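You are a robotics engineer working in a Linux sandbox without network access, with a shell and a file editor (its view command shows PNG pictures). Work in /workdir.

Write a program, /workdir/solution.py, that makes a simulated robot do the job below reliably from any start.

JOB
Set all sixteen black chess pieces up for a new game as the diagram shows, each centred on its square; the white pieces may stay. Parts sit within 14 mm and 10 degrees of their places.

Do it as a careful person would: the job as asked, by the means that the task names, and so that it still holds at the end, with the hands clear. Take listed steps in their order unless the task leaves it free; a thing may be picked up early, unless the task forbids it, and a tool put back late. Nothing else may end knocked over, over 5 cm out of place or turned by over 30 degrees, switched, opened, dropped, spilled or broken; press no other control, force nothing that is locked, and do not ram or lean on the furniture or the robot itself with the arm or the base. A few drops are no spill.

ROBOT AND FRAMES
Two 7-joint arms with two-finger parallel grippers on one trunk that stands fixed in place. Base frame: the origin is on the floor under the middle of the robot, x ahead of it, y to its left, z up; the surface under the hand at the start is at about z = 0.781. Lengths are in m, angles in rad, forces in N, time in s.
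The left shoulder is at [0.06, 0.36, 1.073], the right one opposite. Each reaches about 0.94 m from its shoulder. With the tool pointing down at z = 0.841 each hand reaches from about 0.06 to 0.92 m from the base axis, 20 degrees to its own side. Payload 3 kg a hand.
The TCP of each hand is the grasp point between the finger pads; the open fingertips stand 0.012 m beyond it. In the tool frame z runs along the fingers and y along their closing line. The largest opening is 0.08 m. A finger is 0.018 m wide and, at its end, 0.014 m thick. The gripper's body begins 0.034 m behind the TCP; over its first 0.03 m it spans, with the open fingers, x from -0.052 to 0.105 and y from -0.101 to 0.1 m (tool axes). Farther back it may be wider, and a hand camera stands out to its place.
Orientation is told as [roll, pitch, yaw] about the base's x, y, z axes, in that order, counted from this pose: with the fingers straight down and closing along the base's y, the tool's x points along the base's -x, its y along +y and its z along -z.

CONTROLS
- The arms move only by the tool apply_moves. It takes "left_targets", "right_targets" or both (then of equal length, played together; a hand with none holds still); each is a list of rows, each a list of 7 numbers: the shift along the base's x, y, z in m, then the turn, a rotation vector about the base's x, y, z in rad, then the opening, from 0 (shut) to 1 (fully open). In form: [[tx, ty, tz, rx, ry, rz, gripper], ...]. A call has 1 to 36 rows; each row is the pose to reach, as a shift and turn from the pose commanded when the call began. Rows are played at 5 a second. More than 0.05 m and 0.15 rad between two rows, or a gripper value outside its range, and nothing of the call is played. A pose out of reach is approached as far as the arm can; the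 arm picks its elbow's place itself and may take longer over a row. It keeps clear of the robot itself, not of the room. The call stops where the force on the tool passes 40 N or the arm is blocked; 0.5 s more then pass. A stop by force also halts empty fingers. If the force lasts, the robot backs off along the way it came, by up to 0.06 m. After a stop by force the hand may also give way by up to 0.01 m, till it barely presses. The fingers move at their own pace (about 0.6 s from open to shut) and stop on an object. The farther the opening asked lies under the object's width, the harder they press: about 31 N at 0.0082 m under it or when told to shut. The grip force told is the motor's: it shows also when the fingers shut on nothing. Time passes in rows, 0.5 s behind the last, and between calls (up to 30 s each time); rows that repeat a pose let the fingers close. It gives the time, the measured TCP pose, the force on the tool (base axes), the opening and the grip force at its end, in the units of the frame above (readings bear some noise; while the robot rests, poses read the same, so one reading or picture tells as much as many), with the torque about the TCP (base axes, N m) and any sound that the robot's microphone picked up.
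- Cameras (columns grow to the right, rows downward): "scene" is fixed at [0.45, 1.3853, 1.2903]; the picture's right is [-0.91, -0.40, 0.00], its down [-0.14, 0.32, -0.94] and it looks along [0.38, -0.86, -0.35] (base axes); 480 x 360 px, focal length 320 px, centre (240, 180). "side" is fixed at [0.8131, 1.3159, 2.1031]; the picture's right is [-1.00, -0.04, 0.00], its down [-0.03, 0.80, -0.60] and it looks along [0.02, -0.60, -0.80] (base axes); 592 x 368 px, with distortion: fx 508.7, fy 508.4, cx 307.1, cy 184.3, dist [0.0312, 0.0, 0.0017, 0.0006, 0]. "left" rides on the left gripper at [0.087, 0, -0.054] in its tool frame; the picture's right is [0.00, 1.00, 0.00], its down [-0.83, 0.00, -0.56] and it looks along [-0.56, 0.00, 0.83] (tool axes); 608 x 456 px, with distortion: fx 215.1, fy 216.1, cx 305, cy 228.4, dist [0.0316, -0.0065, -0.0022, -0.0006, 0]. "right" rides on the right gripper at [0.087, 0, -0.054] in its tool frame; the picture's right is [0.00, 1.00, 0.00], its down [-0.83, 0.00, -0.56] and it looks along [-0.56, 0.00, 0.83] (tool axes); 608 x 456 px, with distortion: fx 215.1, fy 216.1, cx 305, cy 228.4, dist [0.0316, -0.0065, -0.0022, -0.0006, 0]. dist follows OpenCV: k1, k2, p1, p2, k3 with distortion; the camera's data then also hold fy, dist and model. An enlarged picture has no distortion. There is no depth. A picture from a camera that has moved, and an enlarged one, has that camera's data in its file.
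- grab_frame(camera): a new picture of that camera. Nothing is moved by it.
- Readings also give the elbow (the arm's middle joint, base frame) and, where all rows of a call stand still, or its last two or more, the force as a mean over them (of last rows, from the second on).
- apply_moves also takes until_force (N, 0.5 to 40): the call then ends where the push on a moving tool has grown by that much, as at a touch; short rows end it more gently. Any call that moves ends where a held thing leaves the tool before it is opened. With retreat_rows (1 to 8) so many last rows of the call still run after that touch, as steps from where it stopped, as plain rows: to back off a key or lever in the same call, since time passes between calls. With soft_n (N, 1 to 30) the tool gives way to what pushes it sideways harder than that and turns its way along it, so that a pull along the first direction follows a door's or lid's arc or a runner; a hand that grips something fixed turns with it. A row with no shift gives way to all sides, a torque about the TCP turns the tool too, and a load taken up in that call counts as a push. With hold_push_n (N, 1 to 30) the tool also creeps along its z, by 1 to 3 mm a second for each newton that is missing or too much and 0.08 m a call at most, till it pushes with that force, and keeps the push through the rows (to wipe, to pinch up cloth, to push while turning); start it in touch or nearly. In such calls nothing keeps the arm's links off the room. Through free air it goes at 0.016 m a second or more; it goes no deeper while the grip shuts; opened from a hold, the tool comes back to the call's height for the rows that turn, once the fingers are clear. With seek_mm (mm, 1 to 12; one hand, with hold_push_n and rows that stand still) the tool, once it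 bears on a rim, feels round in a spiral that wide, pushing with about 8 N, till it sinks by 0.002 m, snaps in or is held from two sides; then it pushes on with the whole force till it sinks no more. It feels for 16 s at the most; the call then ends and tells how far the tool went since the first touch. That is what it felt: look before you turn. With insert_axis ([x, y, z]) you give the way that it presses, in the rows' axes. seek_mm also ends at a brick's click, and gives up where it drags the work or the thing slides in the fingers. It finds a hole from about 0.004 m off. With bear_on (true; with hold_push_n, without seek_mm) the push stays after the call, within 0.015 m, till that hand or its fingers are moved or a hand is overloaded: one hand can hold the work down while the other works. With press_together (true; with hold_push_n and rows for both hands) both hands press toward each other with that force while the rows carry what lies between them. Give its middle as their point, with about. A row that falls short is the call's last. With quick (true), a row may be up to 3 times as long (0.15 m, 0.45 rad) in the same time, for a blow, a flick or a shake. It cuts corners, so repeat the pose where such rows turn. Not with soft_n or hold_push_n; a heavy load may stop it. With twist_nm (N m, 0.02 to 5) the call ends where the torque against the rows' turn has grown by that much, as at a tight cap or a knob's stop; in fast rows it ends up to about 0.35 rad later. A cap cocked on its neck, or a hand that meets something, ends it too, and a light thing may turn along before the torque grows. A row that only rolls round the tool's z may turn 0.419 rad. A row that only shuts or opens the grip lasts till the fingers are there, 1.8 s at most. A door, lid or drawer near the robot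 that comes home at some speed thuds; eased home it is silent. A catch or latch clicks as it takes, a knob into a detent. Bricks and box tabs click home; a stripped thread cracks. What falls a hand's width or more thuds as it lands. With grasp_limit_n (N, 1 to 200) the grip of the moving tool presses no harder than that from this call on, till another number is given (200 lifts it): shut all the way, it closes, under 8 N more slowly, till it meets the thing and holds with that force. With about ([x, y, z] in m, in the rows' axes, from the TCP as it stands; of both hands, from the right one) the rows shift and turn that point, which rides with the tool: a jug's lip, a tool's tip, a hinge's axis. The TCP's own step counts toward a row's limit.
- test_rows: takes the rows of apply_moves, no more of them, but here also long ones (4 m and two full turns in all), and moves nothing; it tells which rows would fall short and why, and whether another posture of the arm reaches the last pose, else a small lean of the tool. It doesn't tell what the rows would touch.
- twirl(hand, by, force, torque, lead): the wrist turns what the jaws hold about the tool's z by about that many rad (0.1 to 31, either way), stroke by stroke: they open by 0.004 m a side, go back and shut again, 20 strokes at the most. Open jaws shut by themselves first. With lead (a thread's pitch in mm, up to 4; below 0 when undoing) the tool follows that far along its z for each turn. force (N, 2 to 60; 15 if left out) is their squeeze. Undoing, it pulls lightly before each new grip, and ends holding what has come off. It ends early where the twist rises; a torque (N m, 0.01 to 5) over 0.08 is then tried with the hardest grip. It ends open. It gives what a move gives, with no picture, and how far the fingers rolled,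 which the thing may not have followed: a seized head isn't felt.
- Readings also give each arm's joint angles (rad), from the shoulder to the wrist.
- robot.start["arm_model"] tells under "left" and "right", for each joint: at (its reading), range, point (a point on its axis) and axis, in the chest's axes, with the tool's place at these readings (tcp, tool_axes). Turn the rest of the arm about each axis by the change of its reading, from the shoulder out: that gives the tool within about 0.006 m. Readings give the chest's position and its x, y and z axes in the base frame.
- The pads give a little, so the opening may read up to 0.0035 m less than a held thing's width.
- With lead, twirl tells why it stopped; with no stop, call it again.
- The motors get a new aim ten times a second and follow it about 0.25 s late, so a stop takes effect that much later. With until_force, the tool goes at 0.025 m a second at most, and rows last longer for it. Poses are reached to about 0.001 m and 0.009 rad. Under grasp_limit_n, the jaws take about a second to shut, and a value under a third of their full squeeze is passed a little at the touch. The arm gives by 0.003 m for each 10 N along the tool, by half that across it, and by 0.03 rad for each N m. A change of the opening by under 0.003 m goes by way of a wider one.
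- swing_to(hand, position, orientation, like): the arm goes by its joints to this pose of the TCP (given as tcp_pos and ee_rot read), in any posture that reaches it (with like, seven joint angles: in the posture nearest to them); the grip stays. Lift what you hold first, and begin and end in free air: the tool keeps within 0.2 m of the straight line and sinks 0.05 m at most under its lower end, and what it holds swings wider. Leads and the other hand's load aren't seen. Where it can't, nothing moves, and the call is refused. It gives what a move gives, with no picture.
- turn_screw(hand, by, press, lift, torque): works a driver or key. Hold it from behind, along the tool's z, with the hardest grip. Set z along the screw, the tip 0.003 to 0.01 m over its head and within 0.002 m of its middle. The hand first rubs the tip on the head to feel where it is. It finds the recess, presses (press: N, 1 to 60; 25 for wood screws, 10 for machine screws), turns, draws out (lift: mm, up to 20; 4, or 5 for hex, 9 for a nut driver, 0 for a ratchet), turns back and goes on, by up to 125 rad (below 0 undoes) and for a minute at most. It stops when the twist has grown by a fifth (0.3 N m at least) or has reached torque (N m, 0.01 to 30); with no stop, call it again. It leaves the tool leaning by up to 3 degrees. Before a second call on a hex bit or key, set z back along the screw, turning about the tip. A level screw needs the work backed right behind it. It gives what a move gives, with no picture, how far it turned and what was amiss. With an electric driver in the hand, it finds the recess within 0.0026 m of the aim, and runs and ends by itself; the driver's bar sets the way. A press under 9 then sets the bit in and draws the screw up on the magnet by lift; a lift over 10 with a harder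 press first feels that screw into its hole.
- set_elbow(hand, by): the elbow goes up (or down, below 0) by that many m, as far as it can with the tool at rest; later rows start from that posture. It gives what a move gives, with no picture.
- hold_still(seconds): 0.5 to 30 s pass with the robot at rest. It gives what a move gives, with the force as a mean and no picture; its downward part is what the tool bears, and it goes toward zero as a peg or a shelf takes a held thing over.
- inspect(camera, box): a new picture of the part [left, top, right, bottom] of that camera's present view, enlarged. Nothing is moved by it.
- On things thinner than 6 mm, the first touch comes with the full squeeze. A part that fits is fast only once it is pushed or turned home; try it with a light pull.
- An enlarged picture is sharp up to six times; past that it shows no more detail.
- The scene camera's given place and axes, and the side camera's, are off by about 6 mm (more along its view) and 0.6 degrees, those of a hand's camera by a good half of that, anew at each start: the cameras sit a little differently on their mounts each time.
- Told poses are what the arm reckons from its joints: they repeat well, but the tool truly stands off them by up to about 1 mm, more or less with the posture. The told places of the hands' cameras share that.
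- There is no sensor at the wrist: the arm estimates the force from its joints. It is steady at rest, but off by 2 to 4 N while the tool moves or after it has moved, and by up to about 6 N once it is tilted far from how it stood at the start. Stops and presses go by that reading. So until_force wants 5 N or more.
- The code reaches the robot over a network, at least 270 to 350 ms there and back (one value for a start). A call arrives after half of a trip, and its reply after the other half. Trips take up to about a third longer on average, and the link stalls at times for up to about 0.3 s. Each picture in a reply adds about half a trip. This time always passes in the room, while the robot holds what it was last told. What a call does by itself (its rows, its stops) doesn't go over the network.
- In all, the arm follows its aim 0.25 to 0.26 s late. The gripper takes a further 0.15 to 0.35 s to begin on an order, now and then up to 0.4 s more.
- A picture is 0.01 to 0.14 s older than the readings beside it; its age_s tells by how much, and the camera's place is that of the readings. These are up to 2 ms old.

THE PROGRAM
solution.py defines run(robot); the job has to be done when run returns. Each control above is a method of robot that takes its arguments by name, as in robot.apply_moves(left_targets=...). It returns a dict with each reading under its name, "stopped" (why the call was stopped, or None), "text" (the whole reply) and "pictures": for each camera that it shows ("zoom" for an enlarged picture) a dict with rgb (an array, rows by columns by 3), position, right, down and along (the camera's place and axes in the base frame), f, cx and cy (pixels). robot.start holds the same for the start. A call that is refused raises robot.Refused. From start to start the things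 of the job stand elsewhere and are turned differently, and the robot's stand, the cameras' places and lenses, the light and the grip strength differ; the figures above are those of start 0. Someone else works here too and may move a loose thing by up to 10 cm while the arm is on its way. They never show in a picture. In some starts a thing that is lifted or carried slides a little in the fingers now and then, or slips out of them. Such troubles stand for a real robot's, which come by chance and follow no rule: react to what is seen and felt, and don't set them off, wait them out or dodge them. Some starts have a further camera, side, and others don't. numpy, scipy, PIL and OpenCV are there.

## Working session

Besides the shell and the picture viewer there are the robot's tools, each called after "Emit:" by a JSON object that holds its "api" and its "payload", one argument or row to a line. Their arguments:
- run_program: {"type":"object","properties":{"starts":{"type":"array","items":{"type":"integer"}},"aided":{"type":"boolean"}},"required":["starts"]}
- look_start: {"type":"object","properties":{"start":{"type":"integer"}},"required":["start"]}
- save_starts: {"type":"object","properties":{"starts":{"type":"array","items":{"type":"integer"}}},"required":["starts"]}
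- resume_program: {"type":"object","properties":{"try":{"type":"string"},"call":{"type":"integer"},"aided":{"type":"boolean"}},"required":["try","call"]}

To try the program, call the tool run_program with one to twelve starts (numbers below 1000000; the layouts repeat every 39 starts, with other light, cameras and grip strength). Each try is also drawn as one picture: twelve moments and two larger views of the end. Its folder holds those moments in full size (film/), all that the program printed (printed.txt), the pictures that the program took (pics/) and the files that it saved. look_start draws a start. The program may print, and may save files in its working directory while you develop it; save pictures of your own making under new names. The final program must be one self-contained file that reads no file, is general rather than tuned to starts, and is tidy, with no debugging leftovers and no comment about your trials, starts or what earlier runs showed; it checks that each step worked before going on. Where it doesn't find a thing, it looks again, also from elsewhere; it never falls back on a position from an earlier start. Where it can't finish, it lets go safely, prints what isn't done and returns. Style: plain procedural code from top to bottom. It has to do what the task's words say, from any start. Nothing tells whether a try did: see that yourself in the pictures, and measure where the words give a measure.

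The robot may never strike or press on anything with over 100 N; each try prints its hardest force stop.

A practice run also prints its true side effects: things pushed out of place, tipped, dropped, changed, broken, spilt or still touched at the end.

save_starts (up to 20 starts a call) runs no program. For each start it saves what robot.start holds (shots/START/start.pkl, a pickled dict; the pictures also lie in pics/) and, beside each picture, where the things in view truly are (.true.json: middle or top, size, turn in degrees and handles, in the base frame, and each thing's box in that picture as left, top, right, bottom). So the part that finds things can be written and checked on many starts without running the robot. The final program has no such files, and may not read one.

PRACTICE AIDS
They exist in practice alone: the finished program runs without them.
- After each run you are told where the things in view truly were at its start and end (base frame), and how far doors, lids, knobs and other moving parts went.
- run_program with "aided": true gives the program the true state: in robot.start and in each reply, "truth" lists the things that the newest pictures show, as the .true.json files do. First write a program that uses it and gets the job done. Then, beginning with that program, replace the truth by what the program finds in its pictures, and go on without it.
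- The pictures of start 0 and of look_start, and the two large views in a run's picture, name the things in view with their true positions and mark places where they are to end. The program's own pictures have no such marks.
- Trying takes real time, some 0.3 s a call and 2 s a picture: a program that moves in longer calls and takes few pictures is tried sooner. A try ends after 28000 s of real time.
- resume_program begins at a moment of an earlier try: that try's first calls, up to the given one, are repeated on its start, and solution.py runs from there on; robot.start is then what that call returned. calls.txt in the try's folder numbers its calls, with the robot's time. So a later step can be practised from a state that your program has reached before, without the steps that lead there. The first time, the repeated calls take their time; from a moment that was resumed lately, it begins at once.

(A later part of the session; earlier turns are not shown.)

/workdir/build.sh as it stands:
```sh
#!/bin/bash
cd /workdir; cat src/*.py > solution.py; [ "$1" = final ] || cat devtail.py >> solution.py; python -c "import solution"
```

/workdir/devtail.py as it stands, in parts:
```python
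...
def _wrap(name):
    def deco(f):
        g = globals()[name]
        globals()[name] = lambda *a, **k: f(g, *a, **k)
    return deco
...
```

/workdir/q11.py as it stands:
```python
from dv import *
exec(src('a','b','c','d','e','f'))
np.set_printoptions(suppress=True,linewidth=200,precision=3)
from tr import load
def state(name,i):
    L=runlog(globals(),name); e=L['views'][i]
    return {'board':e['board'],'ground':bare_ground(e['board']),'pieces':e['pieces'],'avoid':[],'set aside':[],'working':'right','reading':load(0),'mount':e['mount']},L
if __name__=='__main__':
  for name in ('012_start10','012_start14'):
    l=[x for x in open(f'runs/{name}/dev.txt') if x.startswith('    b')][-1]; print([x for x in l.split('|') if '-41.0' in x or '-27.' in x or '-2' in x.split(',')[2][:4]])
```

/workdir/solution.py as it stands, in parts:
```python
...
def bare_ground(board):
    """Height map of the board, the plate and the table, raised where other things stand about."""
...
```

```bash
cd /workdir && sed -n 790,1222p solution.py
```

```text
def disc(radius):
    return cv2.getStructuringElement(cv2.MORPH_ELLIPSE, (2 * round(radius / CELL) + 1,) * 2)


def bare_ground(board):
    """Height map of the board, the plate and the table, raised where other things stand about."""
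    cells = np.stack([*np.mgrid[:MAP_SIZE[0], :MAP_SIZE[1]], np.zeros(MAP_SIZE)], -1) * CELL + (*MAP_CORNER, 0)
    x, y, _ = np.moveaxis(to_board(board, cells), -1, 0)
    on_screw = np.hypot(np.minimum(np.abs(x), np.abs(x + SCREW_PLACE)), np.abs(y) - SCREW_PLACE) < 0.0065
    zones = [(x > PLATE_HALF - 0.02, 0.4), ((x > 0.135) & (np.abs(y) > PLATE_HALF - 0.005), 0.11), (x > 0.168, 0.09),
             (y > PLATE_HALF + 0.055, 0.045), (y > PLATE_HALF + 0.02, 0.025),
             (on_screw, 0.003 - BOARD_STEP), (on_label(x, y), 0.001 - BOARD_STEP)]
    ground = np.select([zone for zone, _ in zones], [board[2] + rise for _, rise in zones], surface_z(board, cells))
    return cv2.dilate(ground.astype(np.float32), disc(0.002))


def terrain_of(job, pieces):
    """Height maps of the ground with some pieces, grown by each of the margins, and a wide one for the wrist."""
    tops = np.zeros(MAP_SIZE, np.float32)
    for piece in pieces:
        points = piece_points(piece)
        cells = np.round((points[:, :2] - MAP_CORNER) / CELL).astype(int)
        np.maximum.at(tops, tuple(np.clip(cells, 0, np.array(MAP_SIZE) - 1).T), points[:, 2])
    maps = [np.maximum(job["ground"], cv2.dilate(tops, disc(margin)) + np.float32(margin)) for margin in MARGINS]
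    return {"maps": maps, "wide": cv2.dilate(maps[0], np.ones((65, 65), np.uint8))}


def others(job, piece):
    return [other for other in job["pieces"] if other is not piece]


def underside(points):
    """The lowest and outermost of the points over each cell of a coarse grid."""
    points = points[np.argsort(points[:, 2] - 0.3 * np.hypot(points[:, 0], points[:, 1]))]
    cells = np.round(points[:, :2] / 0.005) @ (1000, 1)
    return points[np.unique(cells, return_index=True)[1]].astype(np.float32)


@functools.lru_cache(None)
def hand_underside(gap_mm, lean_degrees):
    """Underside of the hand about its TCP at a heading of zero; all but the fingers get some slack."""
    parts = []
    for index, box in enumerate(hand_boxes(gap_mm / 1000)):
        ticks = [np.linspace(low, high, int((high - low) / 0.004) + 2) for low, high in box.T]
        points = np.stack(np.meshgrid(*ticks), -1).reshape(-1, 3) @ tool_axes(0, np.radians(lean_degrees)).T
        parts.append(points - 0.004 * UP * (index < 6))
    points = underside(np.vstack(parts))
    return points[points[:, 2] < 0.12]


def outline(gap, lean, load=None):
    """Underside of the hand, and of a piece that is given in the tool's frame."""
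    points = hand_underside(round(1000 * gap), round(np.degrees(lean)))
    if load is None:
        return points
    return np.vstack([points, underside(piece_points(load) @ tool_axes(0, lean).T)])


def needed_height(image, points, poses):
    """For each pose, the lowest TCP height at which the points stay above a height map."""
    x, y, _, yaw, _ = poses.astype(np.float32).T[..., None]
    cos, sin = np.cos(yaw), np.sin(yaw)
    heights = look_up(image, x + cos * points[:, 0] - sin * points[:, 1], y + sin * points[:, 0] + cos * points[:, 1])
    return (heights - points[:, 2]).max(1)


def pose_costs(hand, poses, points, terrain):
    """Cost of coming straight down into poses: the arm's strain, and how close the hand gets to things."""
    costs = strain(hand, poses, terrain) + strain(hand, poses + (0, 0, 0.09, 0, 0), terrain)
    usable = np.isfinite(costs)
    if usable.any():
        for image, penalty in zip(terrain["maps"], (np.inf, 2.5, 1.0)):
            blocked = needed_height(image, points, poses[usable]) > poses[usable, 2] + 0.0005
            costs[usable] += np.where(blocked, penalty, 0)
    return costs + (poses[:, 4] / 0.6) ** 2


def in_frame(piece, place, axes):
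    """The piece as seen from a frame, such as the tool's."""
    return dict(piece, foot=(piece["foot"] - place) @ axes, axes=axes.T @ piece["axes"])


def from_frame(load, place, axes):
    return dict(load, foot=place + axes @ load["foot"], axes=axes @ load["axes"])


def frame_of(pose):
    return pose[:3], tool_axes(pose[3], pose[4])


def azimuth(vector):
    return np.arctan2(vector[1], vector[0])


def grip_span(load, reach=0.0):
    """From where to where along the closing line a piece in the tool's frame lies between the pads, or near them."""
    x, y, z = piece_points(load).T
    between = y[(np.abs(x) < 0.009 + reach) & (z < 0.012 + reach) & (z > -0.008 - 4 * reach)]
    return np.array([between.min(), between.max()] if len(between) else [0.0, 0.0])


def opening_for(piece, pose):
    slack = (0.020 if is_lying(piece) else 0.014) + 0.008 * (clue_for(piece) == "fallen")
    return 2 * np.abs(grip_span(in_frame(piece, *frame_of(pose)), 0.003)).max() + slack


def standing_grips(piece):
    """Groups of poses that take a standing piece by its head; those of a group hold it alike."""
    place = piece["foot"] + GRIP_HEIGHT[piece["kind"]][0] * piece["axes"][:, 2]
    groups = [YAWS]
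    if piece["kind"] == "knight" or not is_upright(piece):
        heading = azimuth(piece["axes"][:, 0 if piece["kind"] == "knight" else 2])
        groups = heading + np.pi * np.array([[-2, 0, 2], [-1, 1, 3]])
    return [(np.array([(*place, yaw, lean) for yaw in yaws]), False) for yaws in groups for lean in np.radians(LEANS)]


def lying_grips(job, piece):
    """Groups of poses that take a lying piece by its head, base or ends, and whether each is only a makeshift."""
    head, middle = GRIP_HEIGHT[piece["kind"]][1], SHAPES[piece["kind"]]["height"] / 2
    styles = [(head, 0.0, 0, LYING_LEANS), (0.004, 0.0075, 0, LEANS[:7]),
              (head, 0.0, 35, LEANS[:9]), (head, 0.0, -35, LEANS[:9]), (middle, -0.005, 90, LEANS[:9])]
    groups = []
    for along, lift, skew, leans in styles:
        place = piece["foot"] + along * piece["axes"][:, 2]
        yaws = azimuth(piece["axes"][:, 2]) + np.radians(skew) + WINDINGS
        for lean, flip in itertools.product(np.radians(leans), (0, 1)):
            poses = np.array([(*place, yaw + flip * np.pi, lean * (2 * flip - 1)) for yaw in yaws])
            poses[:, :3] += grip_span(in_frame(piece, *frame_of(poses[0]))).mean() * frame_of(poses[0])[1][:, 1]
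            opening = opening_for(piece, poses[0])
            points = np.vstack([outline(opening - shut, poses[0, 4]) for shut in (0.0, 0.02)])
            poses[:, 2] = max(place[2] + lift, needed_height(job["ground"], points, poses[:1])[0] + 0.0015)
            sideways, _, depth = (place - poses[0, :3]) @ frame_of(poses[0])[1]
            if abs(sideways) < 0.0075 and depth < 0.012 and opening < MAX_GAP + 0.008:
                groups.append((poses, skew != 0 or depth > 0.009))
    return groups


def ways_to_take(job, piece, terrain):
    """The groups of grips that either hand can reach, with their costs and the opening, the cheapest first."""
    ways = []
    for poses, makeshift in lying_grips(job, piece) if is_lying(piece) else standing_grips(piece):
        opening = min(opening_for(piece, poses[0]), MAX_GAP)
        for hand in HANDS:
            costs = pose_costs(hand, poses, outline(opening, poses[0, 4]), terrain) + setbacks(job, hand, poses)
            costs += 0.15 * np.abs(poses[:, 3] - hand_pose(job, hand)[3]) + 0.5 * (hand != job["working"])
            if np.isfinite(costs.min()):
                ways.append({"hand": hand, "poses": poses, "costs": costs + 5 * makeshift, "opening": opening,
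                             "makeshift": makeshift})
    return sorted(ways, key=lambda way: way["costs"].min())


def setbacks(job, hand, poses):
    """Extra cost of poses near those that have gone wrong, or in which a piece has been laid down before."""
    costs = np.zeros(len(poses))
    for other_hand, pose in job["avoid"]:
        costs += 3.0 * (other_hand == hand) * (np.abs(poses - pose) < (0.015, 0.015, 0.03, 0.4, 0.12)).all(1)
    return costs


def resting_poses(board, load, spot, yaws, lean):
    """Poses that rest a held piece on the ground, with its foot (or, if it lies, its stem) at a spot."""
    level = from_frame(load, np.zeros(3), tool_axes(0, lean))
    anchor = level["foot"] + 0.028 * is_lying(level) * level["axes"][:, 2]
    x = spot[0] - np.cos(yaws) * anchor[0] + np.sin(yaws) * anchor[1]
    y = spot[1] - np.sin(yaws) * anchor[0] - np.cos(yaws) * anchor[1]
    z = surface_z(board, spot) - piece_points(level, "points")[:, 2].min() + 0.0003
    return np.stack(np.broadcast_arrays(x, y, z, yaws, lean), -1)


def upright_lean(load):
    """The lean of the tool at which a held piece stands straight."""
    return np.arctan2(-load["axes"][0, 2], -load["axes"][2, 2])


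def on_right_margin(job, spot):
    """Whether a spot is on the plate's right margin, where the hand has most room to stand a piece up."""
    return to_board(job["board"], spot)[1] < -BOARD_HALF


def best_move(job, piece, ways, spot, terrain, goal):
    """Cheapest way to bring a piece to a spot, to "stand", to stand "square" (a knight facing left) or to "lie"."""
    best = None
    for way in [way for way in ways if goal == "lie" or not way["makeshift"]]:
        if best and way["costs"].min() > best["cost"]:
            break
        hand, takes = way["hand"], way["poses"]
        load = in_frame(piece, *frame_of(takes[0]))
        leans = [(takes[0, 4], 0.0)]
        if goal != "lie" and not is_upright(piece):
            upright = upright_lean(load)
            leans = [(upright - np.sign(upright) * short, 4 * short) for short in (0.0, 0.12, 0.22)]
        yaws = YAWS if piece["colour"] == "black" else takes[np.argmin(way["costs"]), 3:4]
        level = tool_axes(0, leans[0][0]) @ load["axes"]
        if goal == "lie":
            headings = np.radians([-80] if on_right_margin(job, spot) else [-135, 135])
            yaws = job["board"][3] + (headings + WINDINGS[:, None]).ravel() - azimuth(level[:, 2])
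        elif goal == "square" and piece["kind"] == "knight":
            yaws = job["board"][3] + np.pi / 2 - azimuth(level[:, 0]) + WINDINGS
        for lean, extra in leans:
            if abs(lean) > 1.2:
                continue
            puts = resting_poses(job["board"], load, spot, yaws, lean)
            costs = pose_costs(hand, puts, outline(way["opening"], lean, load), terrain) + setbacks(job, hand, puts)
            costs = way["costs"][:, None] + costs + extra + 0.3 * np.abs(takes[:, 3:4] - puts[:, 3])
            i, j = np.unravel_index(np.argmin(costs), costs.shape)
            if costs[i, j] < (best["cost"] if best else np.inf):
                best = {"cost": costs[i, j], "piece": piece, "hand": hand, "take": takes[i], "put": puts[j],
                        "opening": way["opening"], "spot": spot, "goal": goal}
    return dearer(best, 6 * miss(piece, spot) * is_lying(piece))


def outcome(move):
    """The piece as a move leaves it."""
    piece = from_frame(in_frame(move["piece"], *frame_of(move["take"])), *frame_of(move["put"]))
    if move["goal"] == "lie":
        return piece
    return make_piece(piece["kind"], piece["colour"], move["spot"], spin=azimuth(piece["axes"][:, 0]))


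def carry_route(hand, start, end, gap, load, terrain):
    """The poses of a route between two poses that keeps a held piece low and goes round other pieces."""
    shares = np.linspace(0, 1, 49)
    sideways = unit(np.cross(UP, end[:3] - start[:3]))
    detours = np.array(list(itertools.product(np.arange(-5, 6) * 0.022, repeat=2)))
    bends = np.array([np.interp(shares, (0, 0.25, 0.75, 1), (0, *detour, 0)) for detour in detours])
    routes = np.repeat((start + shares[:, None] * (end - start))[None], len(detours), 0)
    routes[..., :3] += bends[..., None] * sideways
    heights = np.full(len(routes), max(start[2], end[2]))
    for stage in np.array_split(np.arange(len(shares)), 1 + int(abs(end[4] - start[4]) / 0.12)):
        points = outline(gap, routes[0, stage, 4].mean(), load)
        needed = needed_height(terrain["maps"][-1], points, routes[:, stage].reshape(-1, 5))
        heights = np.maximum(heights, needed.reshape(len(routes), -1).max(1))
    routes[..., 2] = heights[:, None] + CARRY_LIFT
    lengths = np.linalg.norm(np.diff(routes[..., :2], axis=1), axis=2).sum(1)
    strains = np.minimum(strain(hand, routes, terrain), 40).max(1)
    costs = 40 * (heights - max(start[2], end[2])) + 4 * lengths + strains / 2
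    best = np.argmin(costs)
    return routes[best, [0, 12, 36, 48]], costs[best]


def squares(board):
    """The kind of piece and the place for each square of the first two ranks; the A file is on the robot's left."""
    return [(kind, to_base(board, ((rank - 3.5) * PITCH, (3.5 - file) * PITCH, 0)))
            for rank, kinds in enumerate((BACK_RANK, ["pawn"] * 8)) for file, kind in enumerate(kinds)]


def miss(piece, place):
    return np.linalg.norm(piece["foot"][:2] - place[:2])


def sits_well(job, piece, square):
    """Whether a piece stands straight on the middle of a square, and a knight faces left."""
    facing = abs(wrapped(azimuth(piece["axes"][:, 0]) - job["board"][3] - np.pi / 2))
    return (miss(piece, square) < MAX_MISS and tilt_of(piece) < MAX_TILT
            and (piece["kind"] != "knight" or facing < MAX_TURN))


def black_pieces(job):
    return [piece for piece in job["pieces"] if piece["colour"] == "black"]


def unplaced(job):
    """Each black piece that isn't yet standing on a square of its kind, with the square that it is to go to."""
    pieces, targets = black_pieces(job), squares(job["board"])
    costs = np.array([[1e3 if piece["kind"] != kind else miss(piece, place) ** 2 - (miss(piece, place) < 0.02)
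                       for kind, place in targets] for piece in pieces]).reshape(len(pieces), len(targets))
    pairs = [(pieces[i], targets[j][1]) for i, j in zip(*linear_sum_assignment(costs))]
    return [(piece, place) for piece, place in pairs if not sits_well(job, piece, place)]


def has_room(job, piece, spot):
    """Whether a piece could stand at a spot without touching another."""
    return all(np.linalg.norm(piece_points(other, "points")[:, :2] - spot[:2], axis=1).min()
               > SHAPES[piece["kind"]]["radius"] + 0.007 for other in others(job, piece))


def spare_spots(job, piece, square, taken=()):
    """Free places on the near ranks and the front and right margins where a piece can wait, the handiest first."""
    ranks, files = (np.arange(4) - 3.5) * PITCH, (np.arange(6) - 2.5) * PITCH
    places = [*itertools.product((-MARGIN_MIDDLE, *ranks), files), *itertools.product(ranks[:3], [-MARGIN_MIDDLE])]
    spots = to_base(job["board"], [(x, y, 0) for x, y in places])
    spots[:, 2] = surface_z(job["board"], spots)
    spots = [spot for spot in spots if has_room(job, piece, spot) and miss(piece, spot) > 0.03
             and all(np.linalg.norm(spot - place) > 0.045 for place in (square, *taken))]
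    return sorted(spots, key=lambda spot: miss(piece, spot) + 1.5 * np.linalg.norm(spot - square))


def cheapest(moves, count):
    """The cheapest of the first few moves that are possible."""
    return min(itertools.islice(filter(None, moves), count), key=lambda move: move["cost"], default=None)


def dearer(move, extra):
    return move and dict(move, cost=move["cost"] + extra)


def onward(job, move, terrain, spots, goal):
    """The move, with the cost of a second one that takes the piece on to one of the spots; None if there is none."""
    if move is None:
        return None
    piece = outcome(move)
    ways = ways_to_take(job, piece, terrain)
    second = cheapest((best_move(job, piece, ways, spot, terrain, goal) for spot in spots), 6)
    return second and dearer(move, second["cost"])


def raising_move(job, piece, square):
    """A move that stands a lying piece up, or else lays it where it can be stood up."""
    terrain = terrain_of(job, others(job, piece))
    ways = ways_to_take(job, piece, terrain)
    spots = spare_spots(job, piece, square)
    if piece["kind"] != "knight" and has_room(job, piece, square):
        spots.insert(0, square)
    direct = cheapest((dearer(best_move(job, piece, ways, spot, terrain, "stand"), 1.5 * (spot is not square))
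                       for spot in spots), 16)
    if direct and direct["cost"] < 9:
        return direct
    laying = [best_move(job, piece, ways, spot, terrain, "lie") for spot in spots]
    indirect = cheapest((onward(job, move, terrain, spots, "stand") for move in laying), 8)
    margin = [spot for spot in spots if on_right_margin(job, spot)]
    relays = (onward(job, move, terrain, margin, "lie") for move in laying)
    return cheapest([direct, dearer(indirect, 3.0)], 2) or cheapest(relays, 3)


def in_the_way(job, piece, move):
    """Whether a piece stands where the hand takes or puts another."""
    image = terrain_of(job, [piece])["maps"][0]
    load = in_frame(move["piece"], *frame_of(move["take"]))
    return any(needed_height(image, outline(move["opening"], pose[4], held), pose[None])[0] > pose[2] + 0.0005
               for pose, held in ((move["take"], None), (move["put"], load)))


def is_set_aside(job, piece):
    return any(miss(piece, spot) < 0.015 for spot in job["set aside"])


def without(job, pieces):
    return dict(job, pieces=[other for other in job["pieces"] if not any(other is one for one in pieces)])


def standing_near(job, piece, reach, colour):
    """The upright pieces of a colour about a piece that haven't been set aside yet, the nearest first."""
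    near = [other for other in job["pieces"] if other["colour"] == colour and is_upright(other)
            and miss(other, piece_middle(piece)) < reach and not is_set_aside(job, other)]
    return sorted(near, key=lambda other: miss(other, piece_middle(piece)))


def clearing_move(job, piece, square):
    """A move that takes a standing black piece out of the way of raising a lying one."""
    for reach in (0.05, 0.08, 0.12, np.inf):
        near = standing_near(job, piece, reach, "black")
        plan = near and raising_move(without(job, near), piece, square)
        for blocker in [other for other in near if plan and in_the_way(job, other, plan)]:
            terrain = terrain_of(job, others(job, blocker))
            ways = ways_to_take(job, blocker, terrain)
            todo = unplaced(job)
            goals = [(place, "square") for other, place in todo if other is blocker and has_room(job, other, place)]
            wanted = [place for _, place in todo]
            goals += [(spot, "stand") for spot in spare_spots(job, blocker, blocker["foot"], wanted)]
            for spot, goal in goals:
                move = best_move(job, blocker, ways, spot, terrain, goal)
                if move and not in_the_way(job, outcome(move), plan):
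                    return dict(move, aside=True)
    return None


def white_step(job, piece, square):
    """A single small step of a white pawn that helps the hand get at a lying piece; the pawn isn't turned."""
    pawns = [other for other in standing_near(job, piece, 0.13, "white") if other["kind"] == "pawn"]
    rest = without(job, pawns + standing_near(job, piece, np.inf, "black"))["pieces"]
    for pawn in pawns:
        terrain = terrain_of(job, others(job, pawn))
        ways = ways_to_take(job, pawn, terrain)
        spots = [pawn["foot"] + WHITE_STEP * turn(UP, angle)[0] for angle in np.arange(16) * np.pi / 8]
        for spot in sorted(spots, key=lambda spot: -np.linalg.norm(spot - piece_middle(piece))):
            free = has_room(job, pawn, spot) and to_board(job["board"], spot)[0] > -1.6 * PITCH
            move = free and best_move(job, pawn, ways, spot, terrain, "stand")
            if move and raising_move(dict(job, pieces=rest + [outcome(move)]), piece, square):
                return dict(move, aside=True)
    return None


def placing_move(job, todo):
    """The easiest move of a standing piece to its square; the back rank is filled first where that can be done."""
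    options = []
    for piece, square in todo:
        if has_room(job, piece, square):
            terrain = terrain_of(job, others(job, piece))
            move = best_move(job, piece, ways_to_take(job, piece, terrain), square, terrain, "square")
            if move:
                options.append((dearer(move, 2.0 * (piece["kind"] == "pawn")), terrain))
    moves = []
    for move, terrain in sorted(options, key=lambda option: option[0]["cost"])[:6]:
        load = in_frame(move["piece"], *frame_of(move["take"]))
        _, effort = carry_route(move["hand"], move["take"], move["put"], move["opening"], load, terrain)
        moves.append(dearer(move, effort))
    return cheapest(moves, 6)


def waiting_move(job, todo):
    """A move of a standing piece to a spare spot, to free a square or to get a better grip from there."""
    wanted = [square for _, square in todo]
    for piece, square in todo:
        free = has_room(job, piece, square)
        if not (is_upright(piece) and (free or any(miss(piece, place) < 0.04 for place in wanted))):
            continue
        terrain = terrain_of(job, others(job, piece))
        ways = ways_to_take(job, piece, terrain)
        spots = spare_spots(job, piece, square, wanted)
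        moves = (best_move(job, piece, ways, spot, terrain, "stand") for spot in spots)
        move = cheapest((onward(job, move, terrain, [square], "square") for move in moves) if free else moves, 4)
        if move:
            return move
    return None


def move_among(job, todo):
    """The next thing to do for some pieces; lying ones come first, while there is most room."""
    for plan, (piece, square) in itertools.product((raising_move, clearing_move, white_step), todo):
        move = not is_upright(piece) and plan(job, piece, square)
        if move:
            return move
    return placing_move(job, [(piece, square) for piece, square in todo if is_upright(piece)])


def next_move(job):
    """The next thing to do; pieces that keep giving trouble, and those set aside for them, wait for the others."""
    todo = unplaced(job)
    easy = [(piece, square) for piece, square in todo
            if sum(miss(piece, pose) < 0.06 for _, pose in job["avoid"]) < 3 and not is_set_aside(job, piece)]
    return move_among(job, easy) or len(easy) < len(todo) and move_among(job, todo) or waiting_move(job, todo)
```

```bash
cd /workdir && sed -n 1222,1530p solution.py; cat devtail.py
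```

```text
def command(job, name, **arguments):
    """Give the robot an order and keep its readings; tells whether it was carried out to its end."""
    try:
        job["reading"] = getattr(job["robot"], name)(**arguments)
    except job["robot"].Refused as refusal:
        print(f"{name} was refused: {refusal}")
        return False
    return not job["reading"]["stopped"]


def arrived(job, hand, pose, tolerance):
    error = hand_pose(job, hand) - pose
    return np.linalg.norm(error[:3]) < tolerance and np.linalg.norm(error[3:]) < 6 * tolerance


def travel(job, hand, poses, gap, steps=0.04, **options):
    """Go straight from pose to pose, by so many metres a row; tells whether the hand got there unstopped."""
    path, last = [], hand_pose(job, hand)
    for pose, step in zip(poses, np.broadcast_to(steps, len(poses))):
        change = pose - last
        count = int(max(1, np.ceil(np.linalg.norm(change[:3]) / step), np.ceil(np.linalg.norm(change[3:]) / 0.12)))
        path += [last + change * share for share in np.arange(1, count + 1) / count] + [pose]
        last = pose
    del path[-1]
    while path:
        start = hand_pose(job, hand)
        place, axes = tool_pose(job, hand)
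        part = list(itertools.takewhile(lambda pose: np.abs(pose - start)[3:].sum() < 1.7, path[:36])) or path[:1]
        path = path[len(part):]
        rows = [[*(pose[:3] - place), *Rotation.from_matrix(frame_of(pose)[1] @ axes.T).as_rotvec(), gap / MAX_GAP]
                for pose in part]
        if not command(job, "apply_moves", **{hand + "_targets": np.array(rows).tolist()}, **options):
            return False
        if not arrived(job, hand, part[-1], 0.015):
            return False
    return True


def set_gap(job, hand, gap):
    return command(job, "apply_moves", **{hand + "_targets": [[0, 0, 0, 0, 0, 0, gap / MAX_GAP]]})


def at_height(pose, z):
    return np.array([pose[0], pose[1], z, pose[3], pose[4]])


def transit(job, hand, goal, gap):
    """Go to a pose above the pieces, changing the lean where on the way the arm finds that easiest."""
    start = hand_pose(job, hand)
    safe = job["board"][2] + TRANSIT_HEIGHT
    first, last = at_height(start, max(start[2], safe)), at_height(goal, max(goal[2], safe))
    middles = [np.append(first[:4] + share * (last[:4] - first[:4]), lean)
               for share in (0.5, 0.0, 1.0) for lean in ((first[4] + last[4]) / 2, first[4], last[4], 0.0)]
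    terrain = {"wide": job["ground"]}
    worst = [np.minimum(strain(hand, np.vstack([np.linspace(first, middle, 12), np.linspace(middle, last, 12)]),
                               terrain), 40).max() for middle in middles]
    best = int(np.argmin(np.array(worst) + 0.5 * (np.arange(len(worst)) > 0)))
    poses = [first] * bool(first[2] > start[2] + 0.002) + [middles[best]] * (best > 0) + [last]
    return travel(job, hand, poses + [goal] * bool(last[2] > goal[2]), gap)


def within_reach(job, hand, poses):
    """The first of some poses that the arm takes with ease, drawn back toward its shoulder if need be."""
    heading = bearing(hand, poses[0])
    options = np.array([pose - back * np.array([np.cos(heading), np.sin(heading), 0, 0, 0])
                        for pose in poses for back in (0.0, 0.02, 0.04, 0.06)])
    raised = np.array([at_height(pose, max(pose[2], job["board"][2] + TRANSIT_HEIGHT)) for pose in options])
    strains = np.maximum(*(strain(hand, these, {"wide": job["ground"]}) for these in (options, raised)))
    return options[np.argmin(np.minimum(strains, 40) + 0.7 * np.arange(len(options)))]


def mirrored(pose, hand):
    return np.array(pose) * (1, SIDE[hand], 1, SIDE[hand], 1)


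def park(job, hand):
    """Bring a hand to rest beside the board; tells whether it is there."""
    pose = mirrored(PARKED, hand)
    return arrived(job, hand, pose, 0.02) or any(transit(job, hand, pose, 0.04) for _ in range(2))


def straighten(job, hand):
    """If the shoulder or the wrist has flipped or the elbow has sunk, swing back to the arm's first posture."""
    joints = job["reading"][hand + "_joint angles"]
    if abs(joints[0]) < 1.5 and abs(joints[4]) < 2.0 and job["reading"][hand + "_elbow"][2] > SHOULDER[2] + 0.08:
        return
    if park(job, hand):
        command(job, "swing_to", hand=hand, position=job["reading"][hand + "_tcp_pos"],
                orientation=job["reading"][hand + "_ee_rot"], like=job["robot"].start[hand + "_joint angles"])


def get_ready(job, hand):
    """Park the other hand and put this one's arm in order; tells whether the way is free."""
    job["working"] = hand
    free = all(park(job, other) for other in HANDS if other != hand)
    straighten(job, hand)
    return free


def adopt_board(job, views):
    """Take the board's rough pose from some views; tells whether they show it."""
    contrast, board = find_plate(views) if views else (0.0, None)
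    if contrast > 0.15:
        job["board"], job["ground"] = board, bare_ground(board)
    return contrast > 0.15


def find_board(job):
    """Find the board in the first pictures, or else in new ones from other places; tells whether it was found."""
    if adopt_board(job, [make_view(job, hand, job["robot"].start["pictures"][hand]) for hand in HANDS]):
        return True
    for pose in LOOKOUTS:
        views = []
        for hand in HANDS:
            travel(job, hand, [mirrored(pose, hand)], MAX_GAP)
            views.append(make_view(job, hand, job["robot"].grab_frame(camera=hand)["pictures"][hand]))
        if adopt_board(job, views):
            return True
    return False


def take_view(job, hand):
    return make_view(job, hand, job["robot"].inspect(camera=hand, box=WIDE_BOX)["pictures"]["zoom"])


def look(job, hand):
    view = take_view(job, hand)
    add_evidence(view, job["board"])
    return view


def tour(job, poses):
    """Views by both hands from poses about the board, which shift a little after each round that got nowhere."""
    views = []
    shift = np.array([*SURVEY_SHIFTS[job["idle"] % len(SURVEY_SHIFTS)], 0, 0])
    for hand in sorted(HANDS, key=lambda hand: hand != job["working"]):
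        if not get_ready(job, hand):
            continue
        command(job, "set_elbow", hand=hand, by=0.15)
        for pose in poses:
            pose = mirrored(pose + shift, hand)
            pose = np.array([*to_base(job["board"], pose[:3]), pose[3] + job["board"][3], pose[4]])
            transit(job, hand, within_reach(job, hand, [pose]), MAX_GAP)
            views.append(take_view(job, hand))
    return views


def survey(job):
    """Find all pieces afresh, from further places if some are missing; none if the board isn't seen well."""
    views, job["pieces"] = [], []
    for poses in (SURVEY, SEARCH):
        views += tour(job, poses)
        if not (views and calibrate(job, views)):
            adopt_board(job, views)
            return
        for view in views:
            add_evidence(view, job["board"])
        black = find_black_pieces(views, job["board"])
        if len(black) == len(FULL_SET):
            break
    black += find_fallen_pieces(views, job["board"], black)
    job["pieces"] = black + [piece for piece, _ in find_pieces(views, job["board"], "white", black, standing_fits)]
    job["ground"] = bare_ground(job["board"])


def hover_pose(job, pose, gap):
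    """The pose straight above, with all of the hand higher than the tallest piece."""
    return at_height(pose, job["board"][2] + SHAPES["king"]["height"] + 0.012 - outline(gap, pose[4])[:, 2].min())


def viewing_pose(job, hand, pose, gap):
    """A pose above another from which the hand's camera sees what is below it."""
    leans = (np.clip(pose[4], *np.radians([-20, 20])), pose[4])
    return within_reach(job, hand, [hover_pose(job, np.append(pose[:4], lean), gap) for lean in leans])


def confirm(job, hand, piece):
    """Bring a piece's pose up to date from a close look; tells whether all in that view is as it should be."""
    view = look(job, hand)
    maps = unexplained([view], others(job, piece), clue_for(piece))
    if is_lying(piece):
        seen, _ = refine_lying([view], maps, job["board"], piece, (0.003, 0.0015, 0.0007, 0.0003))
    else:
        seen, _ = refine([view], maps, piece, (0, 1))
    if purity([view], maps, seen) < 0.2 or miss(seen, piece["foot"]) > 0.015:
        return False
    piece.update(seen)
    return job["idle"] > 0 or stray_area(view, job["pieces"]) < 150


def follow(take, before, piece):
    """A grip planned for a piece's earlier pose, moved along to its present one."""
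    axis = 2 if is_lying(piece) else 0
    swing = wrapped(azimuth(piece["axes"][:, axis]) - azimuth(before["axes"][:, axis]))
    place = piece["foot"] + turn(UP, swing) @ (take[:3] - before["foot"])
    return np.array([place[0], place[1], take[2], take[3] + swing, take[4]])


def let_go(job, hand, gap):
    """Open the fingers where they are, unless they are empty, and rise clear; tells whether that was done."""
    gap = gap if is_holding(job, hand) else 0.0
    opened = gap == 0 or any(set_gap(job, hand, gap) for _ in range(2))
    pose = hand_pose(job, hand)
    return opened and travel(job, hand, [at_height(pose, max(pose[2], hover_pose(job, pose, gap)[2]))], gap, 0.025)


def pick_up(job, move, take):
    """Come down over the piece and grip it; gives the piece in the tool's frame, or None."""
    hand, opening = move["hand"], move["opening"]
    approach = [hover_pose(job, take, opening), at_height(take, take[2] + 0.01), take]
    if not travel(job, hand, approach, opening, (0.03, 0.02, 0.005)) or not arrived(job, hand, take, 0.004):
        return None
    load = in_frame(move["piece"], *tool_pose(job, hand))
    span = grip_span(load)
    load["foot"][1] -= span.mean()
    gripped = set_gap(job, hand, 0.0) and abs(finger_gap(job, hand) + 0.001 - np.ptp(span)) < 0.3 * np.ptp(span)
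    return load if gripped else None


def is_holding(job, hand):
    return finger_gap(job, hand) > 0.0015


def carry(job, move, load, end):
    """Carry the held piece to a pose and lower it till it touches; tells whether it got there in the fingers."""
    hand, terrain = move["hand"], terrain_of(job, others(job, move["piece"]))
    route, _ = carry_route(hand, hand_pose(job, hand), end, move["opening"], load, terrain)
    above = at_height(end, min(route[-1, 2], end[2] + 0.025))
    if not travel(job, hand, [*route, above], 0.0, (0.02, 0.025, 0.025, 0.025, 0.02)):
        return False
    return travel(job, hand, [end], 0.0, 0.004, until_force=9) or is_holding(job, hand)


def carry_out(job, move):
    """Do one move, checking each step; tells whether the known places of the pieces still hold."""
    hand, piece, opening = move["hand"], move["piece"], move["opening"]
    before = dict(piece)
    if not (get_ready(job, hand) and transit(job, hand, viewing_pose(job, hand, move["take"], opening), opening)
            and confirm(job, hand, piece)):
        job["avoid"].append((hand, move["take"]))
        return False
    take = follow(move["take"], before, piece)
    if np.linalg.norm(take[:3] - move["take"][:3]) > 0.004 or abs(take[3] - move["take"][3]) > 0.2:
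        return True
    load = pick_up(job, move, take)
    if load is None:
        job["avoid"].append((hand, move["take"]))
        let_go(job, hand, opening)
        return False
    if move.get("aside"):
        job["set aside"].append(move["spot"])
    put = resting_poses(job["board"], load, move["spot"], move["put"][3], move["put"][4])
    if not carry(job, move, load, put):
        if is_holding(job, hand):
            job["avoid"] += [(hand, move["take"]), (hand, move["put"])]
            carry(job, move, load, take)
        let_go(job, hand, opening)
        return False
    piece.update(outcome(dict(move, take=take, put=put)))
    if move["goal"] == "lie":
        job["avoid"].append((hand, put))
    if not let_go(job, hand, opening):
        return False
    if abs(put[4]) > 0.4 and not travel(job, hand, [viewing_pose(job, hand, put, opening)], opening):
        return False
    return confirm(job, hand, piece)


def left_to_do(job):
    """In words, what keeps the job from being done, as far as the pieces are known."""
    missing = len(FULL_SET) - len(black_pieces(job))
    return ([f"{missing} of the black pieces could not be found"] * (missing > 0)
            + [f"a {piece['colour']} {piece['kind']} is not set on its place" for piece, _ in unplaced(job)])


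def set_up_pieces(job):
    """Survey and move pieces by turns, till a survey shows the job done or several rounds in a row get nowhere."""
    most_placed = -1
    while True:
        survey(job)
        placed = len(black_pieces(job)) - len(unplaced(job))
        job["idle"] = 0 if placed > most_placed else job["idle"] + 1
        most_placed = max(most_placed, placed)
        if placed == len(FULL_SET) or job["idle"] > MAX_IDLE_ROUNDS:
            return
        for _ in range(len(unplaced(job)) + 6):
            move = next_move(job)
            if not move or not carry_out(job, move):
                break


def run(robot):
    job = {"robot": robot, "reading": robot.start, "mount": {hand: np.zeros(6) for hand in HANDS},
           "pieces": [], "avoid": [], "set aside": [], "working": "right", "idle": 0}
    if not find_board(job):
        print("Not done: the board could not be found, so no piece was moved.")
        return
    set_up_pieces(job)
    undone = left_to_do(job) + [f"the {hand} hand is not parked" for hand in HANDS if not park(job, hand)]
    print("Not done: " + "; ".join(undone) + "." if undone else "All sixteen black pieces stand on their squares.")


# ---- development logging (never in the final file) ----
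import pickle as _pk, time as _tm
np.set_printoptions(suppress=True, linewidth=220, precision=3)
_OUT = []
_print = print
def _say(*a): _OUT.append(" ".join(map(str, a)))
_LOG = {"views": [], "surveys": []}
def _wrap(name):
    def deco(f):
        g = globals()[name]
        globals()[name] = lambda *a, **k: f(g, *a, **k)
    return deco
def _b(job, p): return (to_board(job["board"], p[:3]) * 1000).round(1).tolist()
def _pc(job, p): return f"{p['colour'][0]}{p['kind']} {_b(job, p['foot'])} tilt {np.degrees(tilt_of(p)):.0f}" + (f" az {np.degrees(azimuth(p['axes'][:, 2 if tilt_of(p) > .1 else 0])):.0f}" if p['kind'] == 'knight' or tilt_of(p) > .1 else "")
def _t(job): return f"[{job['reading']['t']:.0f}s #{_LOG.get('n', 0)}]"
@_wrap("take_view")
def _(g, job, hand, *a):
    v = g(job, hand, *a)
    _LOG["views"].append(dict(view={k: (cv2.imencode('.png', x)[1] if k == 'rgb' else np.packbits(x) if k == 'free' else x) for k, x in v.items()}, board=job["board"].copy(), mount={h: m.copy() for h, m in job["mount"].items()}, pieces=[dict(p) for p in job["pieces"]], gap=finger_gap(job, hand), t=job['reading']['t'], truth=_LOG.get('truth')))
    return v
@_wrap("survey")
def _(g, job, *a):
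    n = len(_LOG["views"]); t = _tm.process_time(); r = g(job, *a)
    _LOG["surveys"].append((n, len(_LOG["views"])))
    _say(_t(job), "SURVEY", r, f"views {n}..", "board", job["board"], f"cpu {_tm.process_time() - t:.0f}", "black", sum(p['colour'] == 'black' for p in job['pieces']), "todo", len(unplaced(job)))
    _say("    " + " | ".join(_pc(job, p) for p in job["pieces"]))
    _say("    q", [np.round(job["reading"][h + "_joint angles"], 2) for h in HANDS])
    return r
@_wrap("carry_out")
def _(g, job, m):
    d = np.degrees
    _say(_t(job), f"MOVE {_pc(job, m['piece'])} {m['goal']} {m['hand']} -> {_b(job, m['spot'])[:2]} yaw {d(m['take'][3]):.0f}>{d(m['put'][3]):.0f} lean {d(m['take'][4]):.0f}>{d(m['put'][4]):.0f} cost {m['cost']:.1f}")
    r = g(job, m)
    if not r: _say(_t(job), "  FAILED")
    return r
def _true(job, piece):
    T = _LOG.get("truth")
    if not T: return ""
    T = T["things"] if isinstance(T, dict) else T
    t = min(T, key=lambda t: np.linalg.norm(np.array(t["centre"]) - piece_middle(piece)))
    return f" TRUE {t['name']} d {((piece_middle(piece) - t['centre']) * 1000).round(1)} yaw {t['yaw']} tilt {t['tilt']}"
@_wrap("look")
def _(g, job, hand):
    v = _LOG["last"] = g(job, hand); return v
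@_wrap("confirm")
def _(g, job, hand, piece):
    b = dict(piece); r = g(job, hand, piece); view = _LOG.pop("last"); maps = unexplained([view], others(job, piece), clue_for(piece))
    _say(f"    confirm v{len(_LOG['views']) - 1} {r} shift {((piece['foot'] - b['foot']) * 1000).round(1)[:2]} purity {purity([view], maps, piece):.2f} stray {stray_area(view, job['pieces']):.0f}", _pc(job, piece), _true(job, piece))
    return r
@_wrap("pick_up")
def _(g, job, m, take):
    r = g(job, m, take); h = m["hand"]; e = hand_pose(job, h) - take
    _say(f"    pick {r is not None} err {(e[:3] * 1000).round(1)} {np.degrees(e[3:]).round(1)} gap {finger_gap(job, h) * 1000:.1f} exp {np.ptp(grip_span(in_frame(m['piece'], *frame_of(take)))) * 1000:.1f} F {job['reading'][h + '_force']} q {np.round(job['reading'][h + '_joint angles'], 2)}")
    return r
@_wrap("command")
def _(g, job, name, **k):
    h = k.get("hand"); q = h and np.round(job["reading"][h + "_joint angles"], 2); r = g(job, name, **k)
    if name == "swing_to": _say(_t(job), "    SWING", r, h, q, np.round(job["reading"][h + "_joint angles"], 2))
    elif not r and name == "apply_moves": _say(_t(job), "    STOP", str(job["reading"]["stopped"])[:110])
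    return r
@_wrap("let_go")
def _(g, job, h, *a):
    p = hand_pose(job, h)
    _say(f"    letgo at {_b(job, p)} {np.degrees(p[3:]).round(1)} gap {finger_gap(job, h) * 1000:.1f} F {job['reading'][h + '_force']} q {np.round(job['reading'][h + '_joint angles'], 2)}")
    return g(job, h, *a)
@_wrap("travel")
def _(g, job, hand, poses, gap, *a, **k):
    r = g(job, hand, poses, gap, *a, **k); R = job["reading"]
    if not r or np.linalg.norm(R[hand + '_force']) > 9:
        _say(_t(job), "    travel", r, hand, "stopped", R["stopped"], "at", hand_pose(job, hand), "goal", poses[-1], "gap", finger_gap(job, hand), "F", R[hand + "_force"], "q", np.round(R[hand + "_joint angles"], 2), "|", [l for l in R["text"].splitlines() if "sound" in l or "short" in l])
    return r
class _Count:
    def __init__(self, robot): self._r = robot
    def __getattr__(self, n):
        x = getattr(self._r, n)
        if n in ("start", "Refused"): return x
        def f(*a, **k):
            _LOG["n"] = _LOG.get("n", 0) + 1
            r = x(*a, **k)
            for h in HANDS:
                if h + "_elbow" in r: _LOG["elbow"] = min(_LOG.get("elbow", 9), r[h + "_elbow"][2]); _LOG["flip"] = _LOG.get("flip", 0) + (abs(r[h + "_joint angles"][0]) > 1.8)
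            if r.get("truth"): _LOG["truth"] = r["truth"]
            s = [l for l in r.get("text", "").splitlines() if "sound" in l.lower()]
            if s: _say("    SOUND", _LOG["n"], s)
            return r
        return f
@_wrap("run")
def _(g, robot):
    try: g(_Count(robot))
    finally:
        _pk.dump(_LOG, open("log.pkl", "wb")); open("dev.txt", "w").write("\n".join(_OUT) + "\n")
        print("surveys", len(_LOG["surveys"]), "moves", sum(" MOVE " in l for l in _OUT), "failed", sum("FAILED" in l for l in _OUT), "sounds", sum("SOUND" in l for l in _OUT), "stops", sum("travel False" in l for l in _OUT), "elbow", _LOG.get("elbow"), "swings", sum("SWING" in l for l in _OUT))
_run = run
def run(robot): _run(robot)
```

```bash
cd /workdir && ls runs | tail -40 | tr '\n' ' '; echo; sed -n 225,245p runs/016_start57/calls.txt | cut -c1-200; grep -n "SURVEY\|FAILED\|SOUND" runs/016_start57/dev.txt | cut -c1-200 | head -30; cat q31.py
```

```text
015_start10 015_start12 015_start14 015_start27 015_start31 015_start32 015_start33 015_start34 015_start35 015_start36 015_start38 015_start8 016_start40 016_start43 016_start45 016_start47 016_start52 016_start57 016_start59 016_start60 016_start62 016_start64 016_start65 016_start76 017_start43 017_start57 017_start62 017_start64 018_start100 018_start101 018_start108 018_start52 018_start57 018_start62 018_start64 018_start79 018_start82 018_start83 018_start84 018_start91 
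225 518.1 s inspect
226 521.5 s apply_moves
227 522.7 s set_elbow
228 526.1 s apply_moves
229 526.5 s inspect
230 528.9 s apply_moves
231 529.3 s inspect
232 531.5 s apply_moves
233 531.9 s inspect
234 534.9 s apply_moves
235 535.2 s inspect
236 556.5 s set_elbow
237 559.2 s apply_moves
238 559.5 s inspect
239 562.7 s apply_moves
240 563.1 s inspect
241 565.0 s apply_moves
242 565.4 s inspect
243 568.6 s apply_moves
244 568.9 s inspect
245 572.0 s apply_moves
1:[35s #20] SURVEY None views 0.. board [ 0.8   -0.051  0.791 -0.001] cpu 37 black 16 todo 16
70:[339s #145]   FAILED
71:[369s #164] SURVEY None views 33.. board [ 0.8   -0.051  0.791 -0.001] cpu 16 black 16 todo 6
99:[535s #235] SURVEY None views 51.. board [ 0.8   -0.051  0.791 -0.001] cpu 19 black 16 todo 1
102:[586s #254] SURVEY None views 59.. board [ 0.8   -0.051  0.791  0.   ] cpu 20 black 16 todo 1
105:[636s #273] SURVEY None views 67.. board [ 0.8   -0.051  0.791 -0.   ] cpu 22 black 16 todo 1
109:[699s #294] SURVEY None views 75.. board [ 0.8   -0.051  0.791 -0.003] cpu 20 black 16 todo 1
113:[758s #315] SURVEY None views 83.. board [ 0.8   -0.051  0.791  0.   ] cpu 21 black 16 todo 1
117:[817s #336] SURVEY None views 91.. board [ 0.8   -0.051  0.791 -0.   ] cpu 19 black 16 todo 1
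121:[876s #357] SURVEY None views 99.. board [ 0.8   -0.051  0.791 -0.002] cpu 16 black 16 todo 1
124:[923s #376] SURVEY None views 107.. board [ 0.8   -0.051  0.791 -0.002] cpu 19 black 16 todo 1
128:[980s #397] SURVEY None views 115.. board [ 0.8   -0.051  0.791 -0.   ] cpu 13 black 16 todo 1
131:[1026s #416] SURVEY None views 123.. board [ 0.8   -0.051  0.791 -0.002] cpu 12 black 16 todo 1
from q11 import *
def desc(job,m):
    if not m: return None
    d=np.degrees; b=job['board']; p=m['piece']
    return f"{p['colour']} {p['kind']} {(to_board(b,p['foot'])*1000).round()} tilt {d(tilt_of(p)):.0f} {m['goal']} {m['hand']} -> {(to_board(b,m['spot'])*1000).round()} yaw {d(m['take'][3]):.0f}>{d(m['put'][3]):.0f} lean {d(m['take'][4]):.0f}>{d(m['put'][4]):.0f} cost {m['cost']:.1f}"
if __name__=='__main__':
  job,L=state(sys.argv[1],int(sys.argv[2]))
  for k in range(int(sys.argv[3])):
    t=time.time(); m=next_move(job); print(desc(job,m),round(time.time()-t,1))
    if not m: break
    m['piece'].update(outcome(m)); job['set aside']+=[m['spot']]*bool(m.get('aside'))
```

```bash
cd /workdir && ./build.sh && cat >> solution.py <<'EOF'
@_wrap("find_board")
def _(g, job):
    job["board"] = np.array([0.8, -0.051, 0.791, 0.0]); job["ground"] = bare_ground(job["board"])
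    return True
EOF
python -c "import solution"; python q31.py 016_start57 60 6 2>&1 | tail -8
```

```text
None 0.0
```

Emit:
{"api": "resume_program", "payload": {
  "try": "016_start57",
  "call": 226,
  "aided": true
}}

```text
start 57: the program ran to its end; ended at 822 s after 108 calls; force stops 0; side effects: none; picture: runs/019_start57/film.png
truly, at the start (base frame, m): black rook middle [0.781, 0.015, 0.818], turned -81.0 degrees; black knight middle [0.77, 0.142, 0.82], turned -86.0 degrees; black bishop middle [0.828, -0.034, 0.824], turned 12.0 degrees; black queen middle [0.83, -0.094, 0.829], turned -82.0 degrees; black king middle [0.594, 0.059, 0.834], turned 127.0 degrees; black bishop middle [0.681, -0.132, 0.824], turned 18.0 degrees; black knight middle [0.717, -0.182, 0.82], turned -9.0 degrees; black rook middle [0.539, -0.073, 0.794], turned 68.0 degrees; black pawn middle [0.71, 0.144, 0.813], turned -96.0 degrees; black pawn middle [0.703, 0.09, 0.813], turned -87.0 degrees; black pawn middle [0.722, 0.03, 0.813], turned -82.0 degrees; black pawn middle [0.711, -0.025, 0.813], turned -87.0 degrees; black pawn middle [0.783, -0.071, 0.813], turned -94.0 degrees; black pawn middle [0.792, -0.252, 0.813], turned -102.0 degrees; black pawn middle [0.79, -0.184, 0.813], turned -80.0 degrees; black pawn middle [0.701, -0.251, 0.813], turned -84.0 degrees
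truly, at the end (base frame, m): black rook middle [0.61, 0.136, 0.818], turned -96.0 degrees; black knight middle [0.61, 0.086, 0.82], turned 89.0 degrees; black bishop middle [0.611, 0.029, 0.824], turned -33.0 degrees; black queen middle [0.613, -0.024, 0.829], turned -112.0 degrees; black king middle [0.611, -0.077, 0.834], turned 127.0 degrees; black bishop middle [0.611, -0.132, 0.824], turned 18.0 degrees; black knight middle [0.611, -0.184, 0.82], turned 87.0 degrees; black rook middle [0.613, -0.239, 0.818], turned 122.0 degrees; black pawn middle [0.666, 0.138, 0.813], turned -96.0 degrees; black pawn middle [0.665, 0.085, 0.813], turned -87.0 degrees; black pawn middle [0.666, 0.029, 0.813], turned -82.0 degrees; black pawn middle [0.664, -0.024, 0.813], turned -87.0 degrees; black pawn middle [0.664, -0.078, 0.813], turned 100.0 degrees; black pawn middle [0.666, -0.24, 0.813], turned -102.0 degrees; black pawn middle [0.666, -0.131, 0.813], turned 31.0 degrees; black pawn middle [0.663, -0.189, 0.814], turned -84.0 degrees
All sixteen black pieces stand on their squares.
surveys 3 moves 3 failed 1 sounds 0 stops 1 elbow 1.134 swings 1
```

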